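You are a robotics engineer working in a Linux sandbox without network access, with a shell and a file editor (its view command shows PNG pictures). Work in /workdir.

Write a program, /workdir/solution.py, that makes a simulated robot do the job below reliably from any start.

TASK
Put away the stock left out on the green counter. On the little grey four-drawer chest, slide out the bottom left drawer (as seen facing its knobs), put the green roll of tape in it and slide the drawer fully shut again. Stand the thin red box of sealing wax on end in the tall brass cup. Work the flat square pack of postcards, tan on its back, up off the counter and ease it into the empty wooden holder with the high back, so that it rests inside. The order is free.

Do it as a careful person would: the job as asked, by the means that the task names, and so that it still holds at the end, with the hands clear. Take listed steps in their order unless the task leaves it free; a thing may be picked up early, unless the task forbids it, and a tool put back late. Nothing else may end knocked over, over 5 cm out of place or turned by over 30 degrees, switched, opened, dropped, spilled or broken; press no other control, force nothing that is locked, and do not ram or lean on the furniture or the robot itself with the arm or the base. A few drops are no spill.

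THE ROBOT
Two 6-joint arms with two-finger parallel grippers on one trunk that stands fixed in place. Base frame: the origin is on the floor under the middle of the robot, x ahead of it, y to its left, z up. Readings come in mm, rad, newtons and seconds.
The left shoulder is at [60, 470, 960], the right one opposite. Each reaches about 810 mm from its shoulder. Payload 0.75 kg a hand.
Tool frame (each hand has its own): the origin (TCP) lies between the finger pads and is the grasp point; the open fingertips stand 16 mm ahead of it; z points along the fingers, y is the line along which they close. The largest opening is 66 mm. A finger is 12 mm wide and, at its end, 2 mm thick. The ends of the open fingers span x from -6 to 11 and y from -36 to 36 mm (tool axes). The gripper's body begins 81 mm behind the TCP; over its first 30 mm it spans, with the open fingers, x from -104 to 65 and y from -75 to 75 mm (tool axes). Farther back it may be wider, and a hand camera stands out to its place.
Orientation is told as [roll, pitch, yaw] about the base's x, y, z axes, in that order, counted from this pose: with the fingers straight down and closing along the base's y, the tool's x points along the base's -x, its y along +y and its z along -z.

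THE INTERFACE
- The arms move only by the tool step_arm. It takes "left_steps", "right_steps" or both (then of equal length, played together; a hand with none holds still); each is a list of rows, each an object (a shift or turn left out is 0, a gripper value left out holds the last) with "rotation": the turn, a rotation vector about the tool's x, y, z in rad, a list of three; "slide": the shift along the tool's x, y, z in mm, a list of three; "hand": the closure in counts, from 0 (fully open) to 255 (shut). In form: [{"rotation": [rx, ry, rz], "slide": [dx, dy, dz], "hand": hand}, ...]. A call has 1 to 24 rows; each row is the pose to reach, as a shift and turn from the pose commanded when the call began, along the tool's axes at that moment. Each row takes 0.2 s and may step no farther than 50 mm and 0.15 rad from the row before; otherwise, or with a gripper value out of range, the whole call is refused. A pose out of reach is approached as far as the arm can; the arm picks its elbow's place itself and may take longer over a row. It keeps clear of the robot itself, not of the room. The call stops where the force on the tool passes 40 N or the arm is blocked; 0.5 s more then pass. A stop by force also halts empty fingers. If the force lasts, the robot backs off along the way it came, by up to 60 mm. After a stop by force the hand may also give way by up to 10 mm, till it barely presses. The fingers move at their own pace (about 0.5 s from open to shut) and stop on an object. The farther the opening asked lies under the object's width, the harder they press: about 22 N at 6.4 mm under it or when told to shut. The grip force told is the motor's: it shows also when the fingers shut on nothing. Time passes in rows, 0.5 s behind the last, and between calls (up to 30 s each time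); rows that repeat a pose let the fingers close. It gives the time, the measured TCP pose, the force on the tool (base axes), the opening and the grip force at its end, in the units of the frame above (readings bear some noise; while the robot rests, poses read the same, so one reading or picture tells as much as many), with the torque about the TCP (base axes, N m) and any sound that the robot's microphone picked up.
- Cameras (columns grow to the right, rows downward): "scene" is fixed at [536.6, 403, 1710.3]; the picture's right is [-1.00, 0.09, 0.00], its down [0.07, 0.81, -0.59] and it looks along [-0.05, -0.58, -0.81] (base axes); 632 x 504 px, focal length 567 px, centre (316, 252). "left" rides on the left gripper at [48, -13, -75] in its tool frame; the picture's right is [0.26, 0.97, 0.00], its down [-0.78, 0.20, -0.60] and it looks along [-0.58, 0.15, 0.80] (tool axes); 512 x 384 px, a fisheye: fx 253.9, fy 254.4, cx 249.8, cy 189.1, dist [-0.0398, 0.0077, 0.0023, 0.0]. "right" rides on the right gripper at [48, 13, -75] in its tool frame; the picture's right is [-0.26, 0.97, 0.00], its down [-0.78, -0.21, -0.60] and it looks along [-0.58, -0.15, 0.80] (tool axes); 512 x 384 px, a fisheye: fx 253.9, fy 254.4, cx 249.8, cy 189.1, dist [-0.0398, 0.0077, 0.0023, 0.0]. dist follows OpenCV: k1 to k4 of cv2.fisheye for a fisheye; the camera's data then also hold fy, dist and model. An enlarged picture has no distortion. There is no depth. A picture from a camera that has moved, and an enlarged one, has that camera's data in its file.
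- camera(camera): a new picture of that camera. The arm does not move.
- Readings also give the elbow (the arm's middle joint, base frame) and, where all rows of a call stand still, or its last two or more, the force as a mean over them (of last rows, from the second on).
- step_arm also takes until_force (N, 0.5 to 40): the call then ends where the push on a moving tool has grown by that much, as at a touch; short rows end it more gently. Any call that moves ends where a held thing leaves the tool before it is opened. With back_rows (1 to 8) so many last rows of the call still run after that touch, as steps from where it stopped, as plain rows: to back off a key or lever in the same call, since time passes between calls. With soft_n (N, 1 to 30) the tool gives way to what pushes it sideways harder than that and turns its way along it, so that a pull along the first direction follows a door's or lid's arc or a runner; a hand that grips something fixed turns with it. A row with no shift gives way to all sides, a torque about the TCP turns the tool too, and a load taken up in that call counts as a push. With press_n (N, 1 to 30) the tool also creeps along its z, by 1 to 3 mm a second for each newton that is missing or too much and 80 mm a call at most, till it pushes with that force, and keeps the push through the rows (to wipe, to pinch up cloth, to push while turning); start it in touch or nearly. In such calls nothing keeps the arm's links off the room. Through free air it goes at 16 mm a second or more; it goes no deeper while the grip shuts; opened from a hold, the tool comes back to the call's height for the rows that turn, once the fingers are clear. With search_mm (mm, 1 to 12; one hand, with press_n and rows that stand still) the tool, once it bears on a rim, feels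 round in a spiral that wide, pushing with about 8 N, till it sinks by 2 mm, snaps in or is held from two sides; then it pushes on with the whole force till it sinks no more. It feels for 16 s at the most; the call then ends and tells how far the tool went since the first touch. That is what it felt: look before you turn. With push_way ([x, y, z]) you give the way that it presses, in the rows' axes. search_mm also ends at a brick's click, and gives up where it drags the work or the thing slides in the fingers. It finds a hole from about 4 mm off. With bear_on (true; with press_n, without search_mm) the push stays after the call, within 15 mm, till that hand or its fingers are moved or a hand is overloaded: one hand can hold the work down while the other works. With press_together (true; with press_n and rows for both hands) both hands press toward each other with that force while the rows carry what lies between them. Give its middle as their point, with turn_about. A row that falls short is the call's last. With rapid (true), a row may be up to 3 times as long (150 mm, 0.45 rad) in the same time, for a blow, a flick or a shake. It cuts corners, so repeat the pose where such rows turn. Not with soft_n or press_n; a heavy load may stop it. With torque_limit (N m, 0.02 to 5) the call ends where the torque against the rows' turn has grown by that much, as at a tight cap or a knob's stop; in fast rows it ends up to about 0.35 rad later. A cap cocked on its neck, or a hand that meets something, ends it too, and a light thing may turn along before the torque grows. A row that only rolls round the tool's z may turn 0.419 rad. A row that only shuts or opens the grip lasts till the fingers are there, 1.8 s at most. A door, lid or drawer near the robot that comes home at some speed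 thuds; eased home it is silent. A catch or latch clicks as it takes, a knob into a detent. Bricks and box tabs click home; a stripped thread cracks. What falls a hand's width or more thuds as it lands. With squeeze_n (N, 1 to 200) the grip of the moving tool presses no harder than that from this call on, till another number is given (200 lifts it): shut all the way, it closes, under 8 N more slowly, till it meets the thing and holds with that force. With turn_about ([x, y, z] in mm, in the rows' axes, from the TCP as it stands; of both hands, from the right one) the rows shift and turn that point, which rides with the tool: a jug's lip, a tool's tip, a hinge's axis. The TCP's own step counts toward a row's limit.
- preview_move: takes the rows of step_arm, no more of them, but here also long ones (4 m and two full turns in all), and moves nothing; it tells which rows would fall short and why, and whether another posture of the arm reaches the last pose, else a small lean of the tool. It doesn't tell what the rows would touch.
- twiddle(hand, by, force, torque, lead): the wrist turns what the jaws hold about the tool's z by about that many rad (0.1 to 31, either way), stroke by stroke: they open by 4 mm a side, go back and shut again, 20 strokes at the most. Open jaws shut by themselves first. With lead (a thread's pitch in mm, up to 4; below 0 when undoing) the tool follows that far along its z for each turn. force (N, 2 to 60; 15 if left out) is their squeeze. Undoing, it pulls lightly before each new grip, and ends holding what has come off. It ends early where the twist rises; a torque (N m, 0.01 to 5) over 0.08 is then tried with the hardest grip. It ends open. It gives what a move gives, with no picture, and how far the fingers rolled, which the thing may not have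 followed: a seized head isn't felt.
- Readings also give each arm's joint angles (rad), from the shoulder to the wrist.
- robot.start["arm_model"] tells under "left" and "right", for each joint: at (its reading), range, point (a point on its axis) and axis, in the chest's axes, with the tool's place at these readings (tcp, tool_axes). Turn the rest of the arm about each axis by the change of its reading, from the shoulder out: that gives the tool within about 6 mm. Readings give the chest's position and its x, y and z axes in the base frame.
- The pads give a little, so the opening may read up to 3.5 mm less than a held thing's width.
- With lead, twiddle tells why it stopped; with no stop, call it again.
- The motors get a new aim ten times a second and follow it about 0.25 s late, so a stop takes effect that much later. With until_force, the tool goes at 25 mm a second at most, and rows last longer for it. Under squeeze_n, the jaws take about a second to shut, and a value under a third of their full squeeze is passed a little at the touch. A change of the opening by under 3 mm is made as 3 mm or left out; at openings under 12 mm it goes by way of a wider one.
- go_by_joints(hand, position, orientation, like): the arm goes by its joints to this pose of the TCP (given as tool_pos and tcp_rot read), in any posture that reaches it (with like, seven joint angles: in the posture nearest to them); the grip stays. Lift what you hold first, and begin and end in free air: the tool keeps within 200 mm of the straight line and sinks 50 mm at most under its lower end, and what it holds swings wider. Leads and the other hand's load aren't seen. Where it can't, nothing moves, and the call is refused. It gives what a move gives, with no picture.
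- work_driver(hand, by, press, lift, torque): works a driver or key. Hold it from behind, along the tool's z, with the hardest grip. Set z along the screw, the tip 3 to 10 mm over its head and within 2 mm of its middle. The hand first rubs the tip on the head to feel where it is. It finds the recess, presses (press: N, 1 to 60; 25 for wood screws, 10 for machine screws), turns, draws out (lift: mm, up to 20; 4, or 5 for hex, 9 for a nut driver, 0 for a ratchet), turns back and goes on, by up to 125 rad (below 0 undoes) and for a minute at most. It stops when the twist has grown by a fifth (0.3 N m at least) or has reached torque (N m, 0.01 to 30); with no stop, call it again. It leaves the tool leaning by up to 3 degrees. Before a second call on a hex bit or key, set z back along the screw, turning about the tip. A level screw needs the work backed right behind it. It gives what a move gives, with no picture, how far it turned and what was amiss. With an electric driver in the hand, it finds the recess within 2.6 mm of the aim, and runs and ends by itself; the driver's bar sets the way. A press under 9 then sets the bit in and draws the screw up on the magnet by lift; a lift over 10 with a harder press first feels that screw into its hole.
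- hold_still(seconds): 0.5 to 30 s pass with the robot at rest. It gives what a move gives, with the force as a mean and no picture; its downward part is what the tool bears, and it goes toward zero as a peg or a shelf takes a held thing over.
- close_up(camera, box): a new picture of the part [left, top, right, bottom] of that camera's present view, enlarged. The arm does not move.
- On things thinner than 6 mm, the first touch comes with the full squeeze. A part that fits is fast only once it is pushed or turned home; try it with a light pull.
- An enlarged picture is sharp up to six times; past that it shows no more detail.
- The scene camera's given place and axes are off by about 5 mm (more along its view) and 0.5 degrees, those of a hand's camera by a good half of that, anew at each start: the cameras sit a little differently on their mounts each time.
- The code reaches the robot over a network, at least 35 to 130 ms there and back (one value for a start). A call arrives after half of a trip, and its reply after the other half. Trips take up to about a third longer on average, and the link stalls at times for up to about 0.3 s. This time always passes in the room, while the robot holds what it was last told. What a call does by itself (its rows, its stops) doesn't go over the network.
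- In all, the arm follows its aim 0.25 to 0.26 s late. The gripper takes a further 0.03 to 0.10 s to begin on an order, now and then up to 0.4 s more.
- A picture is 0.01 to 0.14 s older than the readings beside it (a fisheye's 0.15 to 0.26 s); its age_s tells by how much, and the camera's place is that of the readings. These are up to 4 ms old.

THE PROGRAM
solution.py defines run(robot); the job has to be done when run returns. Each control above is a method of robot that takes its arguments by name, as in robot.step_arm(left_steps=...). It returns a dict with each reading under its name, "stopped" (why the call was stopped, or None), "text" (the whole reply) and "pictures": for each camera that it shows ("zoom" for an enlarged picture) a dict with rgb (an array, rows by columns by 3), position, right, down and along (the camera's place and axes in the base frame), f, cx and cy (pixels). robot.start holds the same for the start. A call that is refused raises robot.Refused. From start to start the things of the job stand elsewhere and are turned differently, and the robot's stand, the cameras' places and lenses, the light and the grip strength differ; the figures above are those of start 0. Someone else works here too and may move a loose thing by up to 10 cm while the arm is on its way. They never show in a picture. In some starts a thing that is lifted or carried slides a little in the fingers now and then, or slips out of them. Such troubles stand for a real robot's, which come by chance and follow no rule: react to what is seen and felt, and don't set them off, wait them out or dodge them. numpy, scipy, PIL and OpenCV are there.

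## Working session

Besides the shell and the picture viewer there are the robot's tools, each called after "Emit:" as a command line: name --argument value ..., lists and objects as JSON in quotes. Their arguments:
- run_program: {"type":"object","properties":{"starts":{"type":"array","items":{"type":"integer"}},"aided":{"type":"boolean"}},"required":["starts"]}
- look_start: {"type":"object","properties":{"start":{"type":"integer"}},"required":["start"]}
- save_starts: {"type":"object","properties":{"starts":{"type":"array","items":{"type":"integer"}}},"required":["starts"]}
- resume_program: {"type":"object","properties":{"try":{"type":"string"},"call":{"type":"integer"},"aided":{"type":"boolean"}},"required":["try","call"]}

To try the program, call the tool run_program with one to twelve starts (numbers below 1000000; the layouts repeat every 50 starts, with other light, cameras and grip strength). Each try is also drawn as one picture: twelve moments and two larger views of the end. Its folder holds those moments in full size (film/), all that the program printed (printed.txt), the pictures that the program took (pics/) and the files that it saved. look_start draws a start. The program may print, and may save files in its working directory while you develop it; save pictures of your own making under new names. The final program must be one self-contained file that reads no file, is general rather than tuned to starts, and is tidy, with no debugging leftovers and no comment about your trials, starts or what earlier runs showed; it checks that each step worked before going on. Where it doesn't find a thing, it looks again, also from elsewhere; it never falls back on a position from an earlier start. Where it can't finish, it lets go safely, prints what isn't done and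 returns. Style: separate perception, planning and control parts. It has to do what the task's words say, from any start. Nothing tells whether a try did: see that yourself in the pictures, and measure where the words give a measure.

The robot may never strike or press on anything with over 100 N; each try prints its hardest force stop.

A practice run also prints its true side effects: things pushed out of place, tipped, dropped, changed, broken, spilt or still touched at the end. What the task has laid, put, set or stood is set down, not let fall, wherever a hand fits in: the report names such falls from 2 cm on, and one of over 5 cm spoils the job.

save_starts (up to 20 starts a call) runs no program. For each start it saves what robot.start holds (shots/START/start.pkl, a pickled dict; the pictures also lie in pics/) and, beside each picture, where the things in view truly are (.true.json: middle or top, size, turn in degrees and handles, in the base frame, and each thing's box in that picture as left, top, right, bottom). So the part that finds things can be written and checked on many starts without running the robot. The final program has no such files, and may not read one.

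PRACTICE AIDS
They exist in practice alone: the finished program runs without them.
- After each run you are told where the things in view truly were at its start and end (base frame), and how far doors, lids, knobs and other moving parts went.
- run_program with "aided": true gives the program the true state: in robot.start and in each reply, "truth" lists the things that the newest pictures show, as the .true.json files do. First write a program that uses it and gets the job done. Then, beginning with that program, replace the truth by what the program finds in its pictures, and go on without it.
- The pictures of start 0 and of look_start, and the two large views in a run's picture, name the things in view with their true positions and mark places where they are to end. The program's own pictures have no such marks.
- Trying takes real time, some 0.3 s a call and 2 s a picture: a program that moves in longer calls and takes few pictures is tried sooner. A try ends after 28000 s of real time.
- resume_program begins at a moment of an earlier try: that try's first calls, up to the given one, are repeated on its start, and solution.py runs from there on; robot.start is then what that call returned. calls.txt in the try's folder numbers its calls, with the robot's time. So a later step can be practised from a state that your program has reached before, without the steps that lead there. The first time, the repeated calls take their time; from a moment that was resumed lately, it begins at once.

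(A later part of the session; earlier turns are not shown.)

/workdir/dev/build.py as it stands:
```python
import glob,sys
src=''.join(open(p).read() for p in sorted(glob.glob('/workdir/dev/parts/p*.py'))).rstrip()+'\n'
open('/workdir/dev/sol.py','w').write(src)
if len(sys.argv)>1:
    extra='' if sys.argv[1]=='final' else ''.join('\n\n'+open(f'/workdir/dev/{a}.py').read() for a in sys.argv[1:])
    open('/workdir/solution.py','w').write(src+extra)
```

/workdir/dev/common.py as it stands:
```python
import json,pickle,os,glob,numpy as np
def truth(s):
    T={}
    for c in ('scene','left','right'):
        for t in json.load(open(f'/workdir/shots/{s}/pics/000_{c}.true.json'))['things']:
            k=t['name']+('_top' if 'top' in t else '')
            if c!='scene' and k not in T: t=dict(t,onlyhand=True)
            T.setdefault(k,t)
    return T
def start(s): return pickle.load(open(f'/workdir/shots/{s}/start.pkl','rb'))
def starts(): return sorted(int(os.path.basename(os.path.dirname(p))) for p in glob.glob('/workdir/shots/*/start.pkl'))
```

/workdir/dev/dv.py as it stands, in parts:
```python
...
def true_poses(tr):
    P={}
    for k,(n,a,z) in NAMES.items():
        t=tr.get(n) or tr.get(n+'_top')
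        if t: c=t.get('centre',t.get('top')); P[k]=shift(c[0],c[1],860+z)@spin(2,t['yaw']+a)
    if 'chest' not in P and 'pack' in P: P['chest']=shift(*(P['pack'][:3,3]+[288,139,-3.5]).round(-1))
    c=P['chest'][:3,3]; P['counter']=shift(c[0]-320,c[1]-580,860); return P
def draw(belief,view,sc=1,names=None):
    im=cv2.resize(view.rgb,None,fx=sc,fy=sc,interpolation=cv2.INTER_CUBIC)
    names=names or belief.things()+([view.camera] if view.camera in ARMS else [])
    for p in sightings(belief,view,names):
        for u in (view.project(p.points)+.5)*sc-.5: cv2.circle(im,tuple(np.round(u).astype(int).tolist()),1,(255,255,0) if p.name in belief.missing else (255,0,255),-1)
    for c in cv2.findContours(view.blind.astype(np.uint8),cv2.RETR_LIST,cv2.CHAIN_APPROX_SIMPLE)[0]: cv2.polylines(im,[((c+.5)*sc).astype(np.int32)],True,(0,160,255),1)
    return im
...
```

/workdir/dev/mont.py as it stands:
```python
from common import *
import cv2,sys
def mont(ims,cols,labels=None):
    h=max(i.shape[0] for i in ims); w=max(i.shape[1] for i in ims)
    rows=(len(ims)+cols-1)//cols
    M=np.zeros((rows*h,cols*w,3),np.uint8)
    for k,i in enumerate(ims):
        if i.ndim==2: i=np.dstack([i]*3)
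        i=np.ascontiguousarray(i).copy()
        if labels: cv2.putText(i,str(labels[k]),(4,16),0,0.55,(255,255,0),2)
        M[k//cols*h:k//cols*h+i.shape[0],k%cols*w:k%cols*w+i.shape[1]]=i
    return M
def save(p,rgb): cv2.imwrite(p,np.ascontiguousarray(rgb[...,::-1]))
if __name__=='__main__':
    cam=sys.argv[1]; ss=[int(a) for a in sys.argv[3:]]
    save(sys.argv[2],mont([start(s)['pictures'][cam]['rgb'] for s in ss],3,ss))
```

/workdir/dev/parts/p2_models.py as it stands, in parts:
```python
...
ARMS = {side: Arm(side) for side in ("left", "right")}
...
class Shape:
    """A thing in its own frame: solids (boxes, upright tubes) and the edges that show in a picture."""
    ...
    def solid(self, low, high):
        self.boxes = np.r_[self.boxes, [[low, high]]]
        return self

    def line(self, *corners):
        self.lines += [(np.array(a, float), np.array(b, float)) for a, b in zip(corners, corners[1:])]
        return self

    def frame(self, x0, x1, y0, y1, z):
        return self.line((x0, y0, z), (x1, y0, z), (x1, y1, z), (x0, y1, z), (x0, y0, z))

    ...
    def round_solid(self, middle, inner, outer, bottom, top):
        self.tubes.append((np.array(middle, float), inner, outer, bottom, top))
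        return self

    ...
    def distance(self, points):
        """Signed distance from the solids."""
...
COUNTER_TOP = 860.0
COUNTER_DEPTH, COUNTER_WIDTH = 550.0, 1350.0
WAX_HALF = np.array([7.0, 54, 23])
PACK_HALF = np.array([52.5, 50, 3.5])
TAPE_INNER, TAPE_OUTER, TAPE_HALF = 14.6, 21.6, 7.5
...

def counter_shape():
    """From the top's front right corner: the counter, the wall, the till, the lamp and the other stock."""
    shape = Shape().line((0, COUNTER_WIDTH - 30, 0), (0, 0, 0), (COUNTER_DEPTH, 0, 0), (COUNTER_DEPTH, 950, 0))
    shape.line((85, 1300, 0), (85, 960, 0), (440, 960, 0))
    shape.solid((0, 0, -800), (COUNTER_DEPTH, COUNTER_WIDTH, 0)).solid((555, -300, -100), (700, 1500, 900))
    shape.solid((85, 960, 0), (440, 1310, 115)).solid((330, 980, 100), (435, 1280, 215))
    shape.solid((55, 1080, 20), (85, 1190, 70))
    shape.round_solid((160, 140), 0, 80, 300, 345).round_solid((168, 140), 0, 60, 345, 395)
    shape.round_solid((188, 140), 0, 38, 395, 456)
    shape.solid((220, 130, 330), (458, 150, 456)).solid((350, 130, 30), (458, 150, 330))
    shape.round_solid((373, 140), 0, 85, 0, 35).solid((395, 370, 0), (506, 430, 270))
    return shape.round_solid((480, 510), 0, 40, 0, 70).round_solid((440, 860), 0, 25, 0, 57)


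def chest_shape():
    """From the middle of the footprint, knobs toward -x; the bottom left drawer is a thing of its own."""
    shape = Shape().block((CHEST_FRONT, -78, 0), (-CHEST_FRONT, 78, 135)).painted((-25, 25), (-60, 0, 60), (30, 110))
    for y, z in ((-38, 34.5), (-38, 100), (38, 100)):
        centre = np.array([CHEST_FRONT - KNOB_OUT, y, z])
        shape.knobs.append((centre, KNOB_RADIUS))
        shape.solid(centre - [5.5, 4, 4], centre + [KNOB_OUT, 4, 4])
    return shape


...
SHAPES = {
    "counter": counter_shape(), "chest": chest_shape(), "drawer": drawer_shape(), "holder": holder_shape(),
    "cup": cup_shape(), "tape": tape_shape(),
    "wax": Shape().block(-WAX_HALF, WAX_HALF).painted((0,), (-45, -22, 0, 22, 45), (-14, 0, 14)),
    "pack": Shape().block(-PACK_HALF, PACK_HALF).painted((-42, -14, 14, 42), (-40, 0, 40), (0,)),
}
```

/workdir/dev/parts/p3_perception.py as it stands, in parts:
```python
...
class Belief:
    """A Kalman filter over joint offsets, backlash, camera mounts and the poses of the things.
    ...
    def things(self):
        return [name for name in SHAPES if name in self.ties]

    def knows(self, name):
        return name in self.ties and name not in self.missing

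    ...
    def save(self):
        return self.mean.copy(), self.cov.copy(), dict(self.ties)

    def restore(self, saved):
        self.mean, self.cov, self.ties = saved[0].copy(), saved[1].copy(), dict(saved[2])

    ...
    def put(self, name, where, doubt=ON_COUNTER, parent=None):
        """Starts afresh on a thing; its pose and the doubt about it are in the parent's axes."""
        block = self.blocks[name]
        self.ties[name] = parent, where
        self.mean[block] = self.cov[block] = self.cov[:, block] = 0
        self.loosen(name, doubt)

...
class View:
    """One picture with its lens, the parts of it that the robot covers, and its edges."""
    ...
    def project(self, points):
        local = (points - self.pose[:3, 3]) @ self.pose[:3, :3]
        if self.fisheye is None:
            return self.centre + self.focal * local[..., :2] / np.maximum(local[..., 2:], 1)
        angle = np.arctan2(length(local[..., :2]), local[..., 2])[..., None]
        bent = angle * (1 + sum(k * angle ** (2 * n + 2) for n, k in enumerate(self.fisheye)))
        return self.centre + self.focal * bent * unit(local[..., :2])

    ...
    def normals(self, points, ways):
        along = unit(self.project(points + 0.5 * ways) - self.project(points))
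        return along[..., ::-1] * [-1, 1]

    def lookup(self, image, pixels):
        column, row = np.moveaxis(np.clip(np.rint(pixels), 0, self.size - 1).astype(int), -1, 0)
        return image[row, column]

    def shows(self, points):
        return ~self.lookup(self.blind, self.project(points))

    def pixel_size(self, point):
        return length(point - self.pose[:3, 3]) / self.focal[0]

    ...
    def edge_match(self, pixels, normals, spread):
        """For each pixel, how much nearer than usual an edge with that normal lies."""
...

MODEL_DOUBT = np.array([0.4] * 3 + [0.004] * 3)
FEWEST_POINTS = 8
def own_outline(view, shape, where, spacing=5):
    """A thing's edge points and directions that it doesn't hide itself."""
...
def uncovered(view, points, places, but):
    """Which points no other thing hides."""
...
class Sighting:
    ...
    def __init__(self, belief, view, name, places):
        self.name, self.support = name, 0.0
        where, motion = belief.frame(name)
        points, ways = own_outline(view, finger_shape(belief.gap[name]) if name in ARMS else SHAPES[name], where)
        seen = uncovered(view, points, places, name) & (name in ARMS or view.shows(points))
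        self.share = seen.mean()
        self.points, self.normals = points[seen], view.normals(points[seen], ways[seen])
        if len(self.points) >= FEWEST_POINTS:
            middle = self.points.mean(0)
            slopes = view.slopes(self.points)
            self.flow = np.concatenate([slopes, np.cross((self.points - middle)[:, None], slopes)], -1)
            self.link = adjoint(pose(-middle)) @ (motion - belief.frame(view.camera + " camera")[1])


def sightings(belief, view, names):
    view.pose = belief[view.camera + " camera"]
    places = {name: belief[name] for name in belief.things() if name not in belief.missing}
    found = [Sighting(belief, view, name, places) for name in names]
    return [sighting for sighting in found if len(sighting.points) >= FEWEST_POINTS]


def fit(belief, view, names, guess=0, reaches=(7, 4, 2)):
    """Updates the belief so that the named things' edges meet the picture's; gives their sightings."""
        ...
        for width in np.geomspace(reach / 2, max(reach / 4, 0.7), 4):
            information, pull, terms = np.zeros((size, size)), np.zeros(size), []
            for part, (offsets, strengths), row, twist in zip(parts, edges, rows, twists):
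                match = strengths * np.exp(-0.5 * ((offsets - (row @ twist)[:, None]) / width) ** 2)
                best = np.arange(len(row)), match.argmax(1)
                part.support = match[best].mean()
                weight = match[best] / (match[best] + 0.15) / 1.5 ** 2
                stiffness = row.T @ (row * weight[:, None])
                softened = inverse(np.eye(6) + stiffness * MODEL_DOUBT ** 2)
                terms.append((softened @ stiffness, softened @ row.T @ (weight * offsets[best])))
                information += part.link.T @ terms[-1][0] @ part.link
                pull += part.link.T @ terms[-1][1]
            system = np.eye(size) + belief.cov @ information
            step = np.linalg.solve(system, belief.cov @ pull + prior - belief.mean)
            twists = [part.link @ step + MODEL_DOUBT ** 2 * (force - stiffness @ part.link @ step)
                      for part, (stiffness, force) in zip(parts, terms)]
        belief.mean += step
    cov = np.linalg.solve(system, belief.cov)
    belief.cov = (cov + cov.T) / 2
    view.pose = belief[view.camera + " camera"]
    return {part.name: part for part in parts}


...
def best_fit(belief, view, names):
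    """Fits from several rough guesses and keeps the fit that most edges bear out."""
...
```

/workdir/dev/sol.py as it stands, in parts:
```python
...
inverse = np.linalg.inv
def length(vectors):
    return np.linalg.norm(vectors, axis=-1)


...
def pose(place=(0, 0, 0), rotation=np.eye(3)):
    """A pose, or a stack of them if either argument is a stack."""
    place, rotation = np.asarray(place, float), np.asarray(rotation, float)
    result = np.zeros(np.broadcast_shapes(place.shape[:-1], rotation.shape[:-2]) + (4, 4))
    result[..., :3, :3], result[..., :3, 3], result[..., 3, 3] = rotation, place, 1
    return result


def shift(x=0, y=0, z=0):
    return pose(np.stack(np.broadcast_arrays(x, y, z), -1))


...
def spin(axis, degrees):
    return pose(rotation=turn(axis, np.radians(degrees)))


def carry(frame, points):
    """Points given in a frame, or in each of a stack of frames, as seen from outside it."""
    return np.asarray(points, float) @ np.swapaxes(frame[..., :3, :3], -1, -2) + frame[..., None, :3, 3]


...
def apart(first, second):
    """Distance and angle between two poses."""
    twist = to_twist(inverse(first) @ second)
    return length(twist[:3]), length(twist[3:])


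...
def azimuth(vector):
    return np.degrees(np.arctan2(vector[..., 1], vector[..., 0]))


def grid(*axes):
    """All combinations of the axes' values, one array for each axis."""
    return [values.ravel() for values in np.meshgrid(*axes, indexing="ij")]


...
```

View /tmp/a.png

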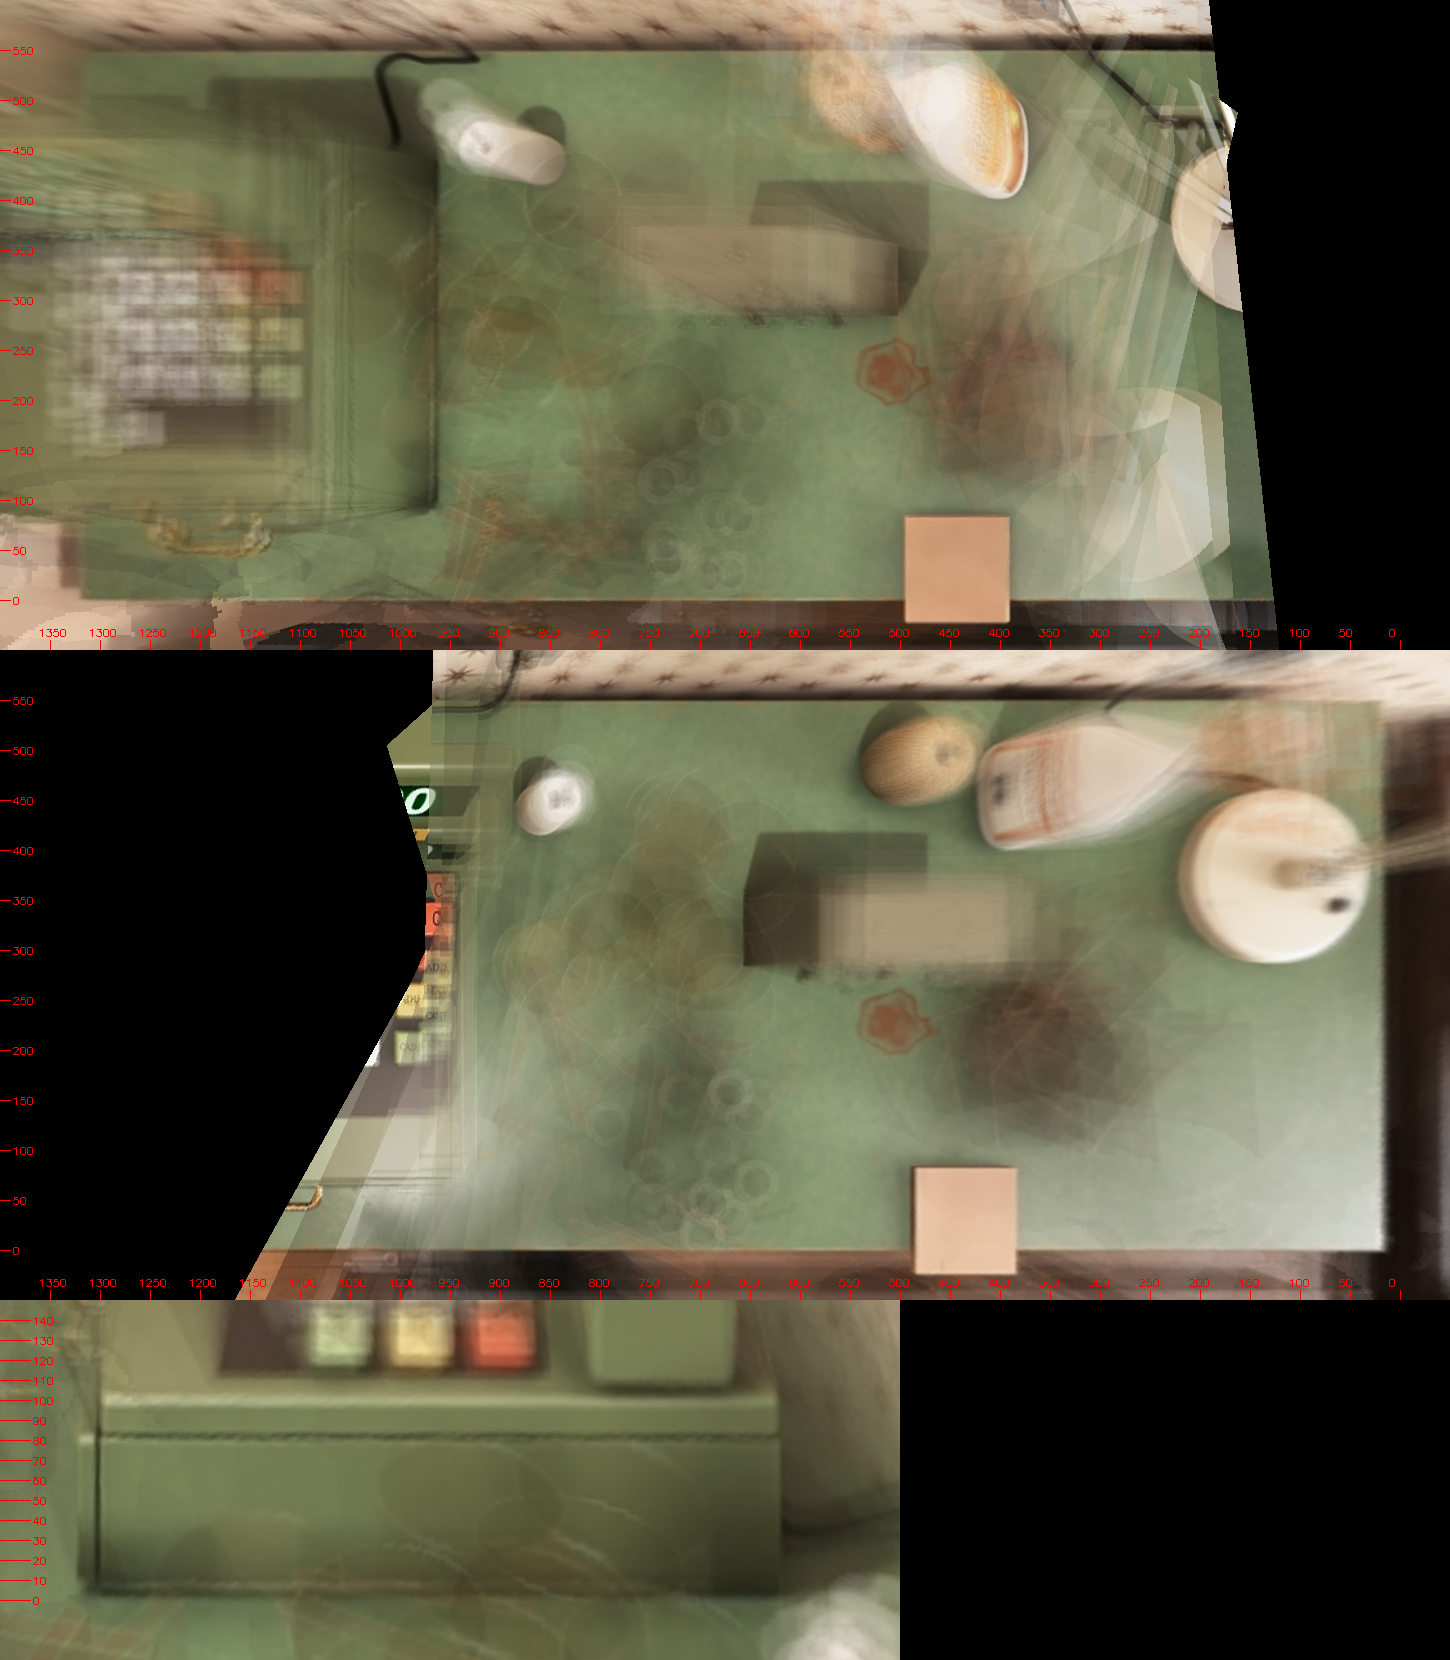

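```bash
cd /workdir/dev; python3 - <<'E'
p='parts/p2_models.py'; s=open(p).read()
a=s.index("def counter_shape"); b=s.index("def chest_shape")
s=s[:a]+'''def counter_shape():
    """From the top's front right corner: the counter, the wall, the till, the lamp and what else stands there."""
    shape = Shape().frame(0, COUNTER_DEPTH, 0, COUNTER_WIDTH, 0)
    shape.line((100, 940, 2), (440, 940, 2), (440, 940, 82), (100, 940, 82), (100, 940, 2))
    shape.solid((0, 0, -800), (COUNTER_DEPTH, COUNTER_WIDTH, 0)).solid((560, -300, -100), (700, 1500, 900))
    shape.solid((88, 940, 0), (440, 1280, 115)).solid((330, 960, 100), (435, 1260, 215))
    shape.solid((55, 1060, 20), (88, 1170, 70))
    shape.round_solid((373, 120), 0, 85, 0, 35).solid((350, 110, 30), (458, 130, 330))
    shape.solid((220, 110, 330), (458, 130, 456)).round_solid((188, 120), 0, 38, 395, 456)
    shape.round_solid((168, 120), 0, 60, 345, 395).round_solid((160, 120), 0, 80, 300, 345)
    shape.solid((398, 350, 0), (512, 408, 270))
    return shape.round_solid((487, 480), 0, 42, 0, 70).round_solid((440, 840), 0, 25, 0, 57)


'''+s[b:]
s=s.replace("550.0, 1350.0","550.0, 1300.0")
open(p,'w').write(s)
s=open('dv.py').read().replace("c[1]-580","c[1]-560"); open('dv.py','w').write(s)
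p='parts/p3_perception.py'; s=open(p).read()
s=s.replace('''        self.name, self.support = name, 0.0
''','''        self.name, self.support = name, 0.0
        self.roughness = (MODEL_DOUBT * (3 if name == "counter" else 1)) ** 2
''')
s=s.replace("stiffness * MODEL_DOUBT ** 2)","stiffness * part.roughness)").replace("part.link @ step + MODEL_DOUBT ** 2 *","part.link @ step + part.roughness *")
s=s.replace("MODEL_DOUBT = np.array([0.4] * 3 + [0.004] * 3)","MODEL_DOUBT = np.array([0.4] * 3 + [0.003] * 3)")
open(p,'w').write(s)
E
cat > parts/p4_search.py <<'E'
# ======================================================================================================
# Perception: finding things anywhere on the counter
# ======================================================================================================

# Lowest and highest brightness, redness and blueness, counted from the counter's own.
COLOURS = {
    "chest": ((-1.1, 0.12, -0.2), (0.5, 0.5, 0.08)),
    "holder": ((-2.2, 0.5, -0.52), (0.15, 1.4, 0.08)),
    "cup": ((-1.8, 0.05, -1.2), (0.1, 1.45, -0.27)),
    "pack": ((-0.5, 0.05, -0.35), (1.2, 1.15, 0.3)),
    "wax": ((-1.8, 0.7, -0.8), (0.3, 2.4, -0.15)),
    "tape": ((-1.2, 0.04, -0.3), (1.0, 0.55, 0.28)),
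}
# The ways a thing can rest on the counter, each with the turns about the vertical that tell apart.
POSTURES = {
    "chest": [(np.eye(4), range(-20, 21, 5))],
    "holder": [(np.eye(4), range(0, 360, 6))],
    "cup": [(np.eye(4), [0])],
    "pack": [(shift(z=PACK_HALF[2]), range(0, 180, 6))],
    "wax": [(shift(z=WAX_HALF[2]), range(0, 180, 6)), (shift(z=WAX_HALF[0]) @ spin(1, 90), range(0, 180, 6)),
            (shift(z=WAX_HALF[1]) @ spin(0, 90), range(0, 180, 15))],
    "tape": [(shift(z=TAPE_HALF), [0]), (shift(z=TAPE_OUTER) @ spin(0, 90), range(0, 180, 15))],
}
SURE_SUPPORT, LEAST_SUPPORT = 0.45, 0.3


def find_counter(belief, view):
    """Places the counter, which stands square in front of the robot."""
    xs, ys = grid(np.arange(150, 450, 5), np.arange(-900, -350, 5))
    scores = np.zeros(len(xs))
    tiles = xs // 100 * 1000 + ys // 100
    for tile in np.unique(tiles):
        spots = np.c_[xs, ys, np.full(len(xs), COUNTER_TOP)][tiles == tile]
        points, ways = own_outline(view, SHAPES["counter"], pose(spots.mean(0)))
        pixels = view.project(points + (spots - spots.mean(0))[:, None])
        scores[tiles == tile] = view.edge_match(pixels, view.normals(points, ways), 4).sum(1)
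    before, outcomes = belief.save(), []
    for _ in range(4):
        x, y = xs[scores.argmax()], ys[scores.argmax()]
        scores[np.hypot(xs - x, ys - y) < 20] = -np.inf
        belief.restore(before)
        belief.put("counter", shift(x, y, COUNTER_TOP), [15, 15, 0.2, 0.001, 0.001, 0.01])
        parts = best_fit(belief, view, ["counter"]).values()
        outcomes.append((sum(part.support * len(part.points) for part in parts), belief.save()))
    belief.restore(max(outcomes, key=lambda outcome: outcome[0])[1])


class Finder:
    """Searches one picture for things, first by their colours, then by their edges."""

    def __init__(self, belief, view):
        self.belief, self.view = belief, view
        view.pose = belief[view.camera + " camera"]
        top = carry(belief["counter"], np.stack(grid(np.arange(10, 400, 15), np.arange(100, 940, 15), [0.5]), -1))
        top = top[view.shows(top)]
        bare = top[uncovered(view, top, self.places(), None)]
        tones = cv2.blur(view.tones, (3, 3))
        self.tones = tones - np.median(view.lookup(tones, view.project(bare)), axis=0) if len(bare) > 15 else None

    def places(self):
        return {name: self.belief[name] for name in self.belief.things() if self.belief.knows(name)}

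    def coloured(self, name):
        low, high = COLOURS[name]
        return ((self.tones > low) & (self.tones < high)).all(-1)

    def colour_share(self, name):
        """How much of what shows of a thing has its colour, or None if too little shows."""
        if self.tones is None or name not in COLOURS:
            return None
        points = carry(self.belief[name], SHAPES[name].paint)
        points = points[self.view.shows(points) & uncovered(self.view, points, self.places(), name)]
        return self.view.lookup(self.coloured(name), self.view.project(points)).mean() if len(points) > 2 else None

    def candidates(self, name, count=4):
        """The resting poses that suit the picture best."""
        view, shape, coloured = self.view, SHAPES[name], self.coloured(name) & ~self.view.blind
        near_colour = cv2.dilate(coloured.astype(np.uint8), np.ones((3, 3), np.uint8)) > 0
        everywhere = carry(self.belief["counter"], np.stack(grid(np.arange(0, 520, 4), np.arange(60, 940, 4), [0]), -1))
        found = []
        for posture, yaws in POSTURES[name]:
            spots = everywhere
            for probe in (shape.paint.mean(0, keepdims=True) if name != "tape" else shape.paint)[:1]:
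                spots = spots[view.lookup(near_colour, view.project(spots + carry(posture, [probe])))]
            for other, where in self.places().items():
                if other != name and self.belief.ties[other][0] is None:
                    spots = spots[SHAPES[other].distance(carry(inverse(where), spots + 15 * Z)) > 6]
            for yaw in yaws:
                found += self._score(name, spin(2, yaw) @ posture, spots, coloured)
        found.sort(key=lambda entry: -entry[0])
        chosen = []
        for _, where in found:
            if len(chosen) < count and all(max(np.array(apart(where, other)) / (15, 0.3)) > 1 for other in chosen):
                chosen.append(where)
        return chosen

    def _score(self, name, posture, spots, coloured):
        view, shape = self.view, SHAPES[name]
        pixels = view.project(spots[:, None] + carry(posture, shape.paint))
        shown = (~view.lookup(view.blind, pixels)).mean(1)
        share = view.lookup(coloured, pixels).mean(1) / np.maximum(shown, 0.4)
        spots, share = spots[share > 0.65], share[share > 0.65]
        tiles, best = spots[:, 0] // 80 * 1000 + spots[:, 1] // 80, []
        for tile in np.unique(tiles):
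            group = spots[tiles == tile]
            middle = group.mean(0)
            points, ways = own_outline(view, shape, pose(middle) @ posture, spacing=7)
            match = view.edge_match(view.project(points + (group - middle)[:, None]), view.normals(points, ways),
                                    3.5 / view.pixel_size(middle))
            scores = match.mean(1) + 0.2 * share[tiles == tile]
            best.append((scores.max(), pose(group[scores.argmax()]) @ posture))
        return best

    def merit(self, name, sighting):
        """How well edges and colour together bear out the believed pose."""
        share = self.colour_share(name)
        return sighting.support * (1 if share is None else min(1, 0.3 + share))

    def seek(self, name, to_beat=SURE_SUPPORT):
        """Moves a thing to where the picture shows it, if it shows there well enough; tells whether it did."""
        if self.tones is None:
            return False
        belief = self.belief
        before, winner = belief.save(), None
        for where in self.candidates(name):
            belief.put(name, where)
            sighting = fit(belief, self.view, [name], reaches=(6, 3, 2)).get(name)
            if sighting and sighting.share > 0.55 and len(sighting.points) > 20 and self.merit(name, sighting) > to_beat:
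                winner, to_beat = belief.save(), self.merit(name, sighting)
            belief.restore(before)
        if winner:
            belief.restore(winner)
            belief.missing.discard(name)
        self.view.pose = belief[self.view.camera + " camera"]
        return winner is not None


E
python3 build.py; cat > /tmp/t5.py <<'E'
from dv import *
import sol
SYM={'wax':180,'pack':90,'holder':360,'chest':360,'counter':360}
def err(k,A,B):
    d=A[:3,3]-B[:3,3]; a=(azimuth(A[:3,1])-azimuth(B[:3,1])); m=SYM.get(k); a=(a+m/2)%m-m/2 if m else 0
    return length(d),a
ss=[int(a) for a in sys.argv[1:]] or starts()
for s in ss:
    t0=time.time(); st=start(s); b=Belief(st); P=true_poses(truth(s)); out=[]
    for c in ('scene','left','right'):
        v=View(c,st['pictures'][c],b)
        if c in ARMS: best_fit(b,v,[c]); v=View(c,st['pictures'][c],b); parts=best_fit(b,v,b.things())
        else: find_counter(b,v)
        f=Finder(b,v)
        for k in COLOURS:
            if k not in b.ties and f.seek(k):
                sg=sightings(b,v,[k])[0]; sv=b.save(); sg=fit(b,v,[k],reaches=(2,))[k]; b.restore(sv)
                out.append(f'{k}:{c[0]}{f.merit(k,sg):.2f}')
    bad=[]
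    for k in ['counter']+list(COLOURS):
        if k not in b.ties: bad.append(k+' MISSING')
        elif k in P:
            e=err(k,b[k],P[k])
            if e[0]>14 or abs(e[1])>4: bad.append(f'{k} WRONG {e[0]:.0f} {e[1]:.0f}')
    print(s,f'{time.time()-t0:.1f}s',*out,bad or '')
E
./py /tmp/t5.py $(seq 0 29) > /tmp/o1 & ./py /tmp/t5.py $(seq 30 45) $(seq 47 59) > /tmp/o2; wait; cat /tmp/o1 /tmp/o2
```

```text
0 3.8s chest:s0.80 holder:s0.77 cup:s0.69 pack:s0.92 wax:s0.89 tape:s0.81 ['wax WRONG 411 -19']
1 4.0s chest:s0.75 holder:s0.66 cup:s0.57 pack:s0.85 wax:s0.69 tape:s0.87 ['wax WRONG 47 56']
2 4.2s chest:s0.83 holder:s0.69 pack:s0.89 wax:s0.82 tape:s0.81 ['counter WRONG 80 0', 'cup MISSING']
3 3.7s chest:s0.80 holder:s0.79 cup:s0.49 pack:s0.87 wax:s0.71 tape:s0.71 ['wax WRONG 441 -35']
4 4.3s chest:s0.76 holder:s0.67 cup:s0.68 pack:s0.82 wax:s0.83 tape:s0.79 ['counter WRONG 48 0']
5 4.1s chest:s0.81 holder:s0.45 cup:s0.73 pack:s0.92 wax:s0.57 tape:s0.63 ['counter WRONG 17 -0', 'holder WRONG 447 -74', 'cup WRONG 15 0', 'wax WRONG 32 -0']
6 4.3s chest:s0.80 holder:s0.62 cup:s0.64 pack:s0.70 wax:s0.81 tape:s0.64 ['counter WRONG 70 0']
7 5.0s chest:s0.83 cup:s0.75 pack:s0.89 wax:s0.75 tape:s0.80 holder:r0.60 
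8 4.2s chest:s0.79 holder:s0.69 cup:s0.74 pack:s0.89 wax:s0.80 tape:s0.97 ['tape WRONG 364 0']
9 2.9s chest:s0.77 holder:s0.70 cup:s0.70 pack:s0.78 wax:s0.78 tape:s0.86 ['tape WRONG 426 0']
10 3.2s chest:s0.85 holder:s0.95 cup:s0.69 pack:s0.75 wax:s0.56 tape:s0.83 ['wax WRONG 537 -24']
11 3.4s chest:s0.79 holder:s0.69 cup:s0.68 pack:s0.87 wax:s0.81 tape:s0.97 ['tape WRONG 357 0']
12 3.6s chest:s0.76 holder:s0.79 cup:s0.69 pack:s0.91 wax:s0.86 tape:s0.83 
13 3.4s chest:s0.72 holder:s0.63 cup:s0.69 pack:s0.92 wax:s0.59 tape:s0.77 ['counter WRONG 54 0', 'wax WRONG 522 -7']
14 3.4s chest:s0.84 holder:s0.71 cup:s0.74 pack:s0.84 wax:s0.76 tape:s0.81 
15 4.7s chest:s0.72 holder:s0.77 pack:s0.90 tape:s0.64 wax:r0.52 ['counter WRONG 269 0', 'cup MISSING', 'wax WRONG 451 -51', 'tape WRONG 871 0']
16 3.3s chest:s0.81 holder:s0.80 cup:s0.48 pack:s0.85 wax:s0.54 tape:s0.80 ['wax WRONG 497 -31']
17 6.0s chest:s0.74 cup:s0.61 wax:s0.72 tape:s0.70 holder:r0.49 pack:r0.91 ['tape WRONG 359 0']
18 4.5s chest:s0.86 holder:s0.77 cup:s0.74 pack:s0.79 wax:s0.68 tape:s0.73 
19 3.9s chest:s0.80 holder:s0.77 pack:s0.84 wax:s0.65 tape:s0.71 ['counter WRONG 295 0', 'cup MISSING', 'wax WRONG 349 -82', 'tape WRONG 852 0']
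20 4.8s chest:s0.85 holder:s0.77 pack:s0.85 tape:s0.95 ['counter WRONG 292 -0', 'cup MISSING', 'wax MISSING', 'tape WRONG 279 0']
21 3.9s chest:s0.80 holder:s0.77 pack:s0.86 wax:s0.57 tape:s0.76 ['counter WRONG 297 0', 'cup MISSING', 'wax WRONG 542 22', 'tape WRONG 454 0']
22 4.1s chest:s0.80 cup:s0.68 pack:s0.94 wax:s0.79 tape:s0.98 holder:r0.59 ['tape WRONG 354 0']
23 4.3s chest:s0.83 holder:s0.85 cup:s0.76 wax:s0.90 tape:s0.85 pack:l0.88 
24 3.7s chest:s0.83 holder:s0.83 cup:s0.75 pack:s0.94 wax:s0.92 tape:s0.97 ['tape WRONG 454 0']
25 4.8s chest:s0.81 cup:s0.71 wax:s0.72 tape:s0.71 pack:l0.95 holder:r0.58 ['holder WRONG 109 90']
26 3.3s chest:s0.80 holder:s0.64 cup:s0.65 pack:s0.88 wax:s0.85 tape:s0.79 ['holder WRONG 5 -180', 'tape WRONG 458 0']
27 3.6s chest:s0.83 holder:s0.60 pack:s0.68 wax:s0.52 tape:s0.72 ['counter WRONG 243 -0', 'cup MISSING', 'pack WRONG 620 0', 'wax WRONG 330 12', 'tape WRONG 864 0']
28 3.4s chest:s0.80 holder:s0.70 pack:s0.80 wax:s0.34 tape:s0.59 ['counter WRONG 233 0', 'cup MISSING', 'wax WRONG 543 77', 'tape WRONG 781 0']
29 4.1s chest:s0.80 holder:s0.69 pack:s0.85 tape:s0.80 wax:l0.73 ['counter WRONG 182 0', 'cup MISSING']
30 5.1s chest:s0.77 holder:s0.72 pack:s0.89 tape:s0.71 ['counter WRONG 298 -0', 'cup MISSING', 'wax MISSING', 'tape WRONG 852 0']
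31 3.9s chest:s0.83 holder:s0.63 cup:s0.72 pack:s0.88 wax:s0.85 tape:s0.83 ['counter WRONG 60 -0']
32 4.3s chest:s0.83 holder:s0.68 pack:s0.92 wax:s0.58 tape:s0.89 ['counter WRONG 242 0', 'cup MISSING', 'wax WRONG 478 -45', 'tape WRONG 423 0']
33 3.4s chest:s0.80 holder:s0.75 cup:s0.68 pack:s0.85 wax:s0.69 tape:s0.98 ['tape WRONG 291 0']
34 4.0s chest:s0.83 holder:s0.79 cup:s0.68 pack:s0.94 wax:s0.79 tape:s0.79 
35 3.7s chest:s0.76 holder:s0.71 cup:s0.69 pack:s0.94 wax:s0.83 tape:s0.88 
36 4.9s chest:s0.78 holder:s0.71 pack:s0.85 tape:s0.65 wax:r0.62 ['counter WRONG 255 0', 'cup MISSING', 'wax WRONG 358 -7', 'tape WRONG 706 0']
37 3.4s chest:s0.77 holder:s0.74 cup:s0.73 pack:s0.88 wax:s0.79 tape:s0.99 ['tape WRONG 250 0']
38 3.7s chest:s0.80 holder:s0.57 cup:s0.45 pack:s0.81 wax:s0.71 tape:s0.91 ['counter WRONG 68 -0', 'cup WRONG 464 0', 'wax WRONG 418 -78', 'tape WRONG 257 0']
39 3.3s chest:s0.75 holder:s0.76 cup:s0.74 pack:s0.92 wax:s0.69 tape:s0.94 ['tape WRONG 299 0']
40 5.6s holder:s0.70 cup:s0.46 wax:s0.66 pack:l0.89 tape:l0.74 chest:r0.62 ['chest WRONG 80 7']
41 4.8s chest:s0.90 holder:s0.74 pack:s0.94 tape:s0.96 wax:r0.53 ['counter WRONG 222 -0', 'cup MISSING', 'wax WRONG 426 51', 'tape WRONG 212 0']
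42 4.9s chest:s0.84 cup:s0.76 wax:s0.87 tape:s0.91 pack:l0.91 holder:r0.51 ['tape WRONG 398 0']
43 3.1s chest:s0.76 cup:s0.68 pack:s0.85 wax:s0.69 tape:s0.62 holder:l0.47 ['holder WRONG 21 89', 'tape WRONG 630 0']
44 5.1s chest:s0.72 cup:s0.53 wax:s0.54 tape:s0.90 pack:l0.90 holder:r0.56 ['tape WRONG 214 0']
45 3.6s chest:s0.83 holder:s0.83 cup:s0.67 pack:s0.90 wax:s0.81 tape:s0.79 
47 3.3s chest:s0.79 cup:s0.65 pack:s0.85 wax:s0.71 tape:s0.76 ['holder MISSING', 'tape WRONG 327 0']
48 4.1s chest:s0.83 holder:s0.78 cup:s0.70 wax:s0.77 tape:s0.47 pack:l0.84 ['tape WRONG 610 0']
49 3.6s chest:s0.82 holder:s0.60 cup:s0.68 pack:s0.87 tape:s0.74 wax:l0.72 
50 3.5s chest:s0.81 holder:s0.74 cup:s0.66 pack:s0.92 wax:s0.77 tape:s0.87 
51 3.6s chest:s0.87 holder:s0.71 pack:s0.86 wax:s0.59 tape:s0.80 ['counter WRONG 288 0', 'cup MISSING', 'wax WRONG 429 68']
52 4.3s chest:s0.75 holder:s0.71 wax:s0.77 tape:s0.77 cup:l0.77 pack:l0.92 ['counter WRONG 70 0']
53 4.2s chest:s0.80 holder:s0.59 pack:s0.79 tape:s0.62 wax:r0.57 ['counter WRONG 246 0', 'cup MISSING', 'wax WRONG 437 48', 'tape WRONG 753 0']
54 5.0s chest:s0.75 holder:s0.86 cup:s0.80 wax:s0.76 tape:s0.84 pack:r0.88 
55 3.8s chest:s0.71 holder:s0.74 pack:s0.88 tape:s0.77 wax:l0.49 ['counter WRONG 240 -0', 'cup MISSING', 'wax WRONG 473 -59']
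56 3.2s chest:s0.79 holder:s0.80 cup:s0.58 pack:s0.82 wax:s0.81 tape:s0.68 
57 3.4s chest:s0.84 holder:s0.66 cup:s0.79 pack:s0.86 wax:s0.76 tape:s0.78 ['counter WRONG 25 -0']
58 3.8s chest:s0.74 holder:s0.67 cup:s0.56 pack:s0.83 wax:s0.78 tape:s0.72 
59 3.2s chest:s0.79 holder:s0.75 pack:s0.89 wax:s0.64 tape:s0.64 cup:l0.71 ['counter WRONG 190 0', 'wax WRONG 485 28', 'tape WRONG 359 0']
```

```bash
cd /workdir/dev; cat > /tmp/t6.py <<'E'
from dv import *
ims=[];lab=[]
for a in sys.argv[1:]:
    s,k=a.split(':'); s=int(s); st=start(s); b=Belief(st); P=true_poses(truth(s))
    v=View('scene',st['pictures']['scene'],b); find_counter(b,v); f=Finder(b,v)
    for n in COLOURS: f.seek(n)
    if k not in b.ties: continue
    im=draw(b,v,4,[k]); 
    for T in (b[k],P[k]):
        u=(v.project(T[:3,3])*4).astype(int); im2=cv2.copyMakeBorder(im,200,200,200,200,0); ims.append(im2[u[1]+40:u[1]+360,u[0]+40:u[0]+360]); lab.append(a)
save('/tmp/a.png',mont(ims,6,lab))
E
./py /tmp/t6.py 8:tape 9:tape 11:tape 17:tape 22:tape 26:tape 37:tape 43:tape 48:tape 0:wax 1:wax 10:wax 16:wax 26:holder 40:cup
```

```text
(no output)
```

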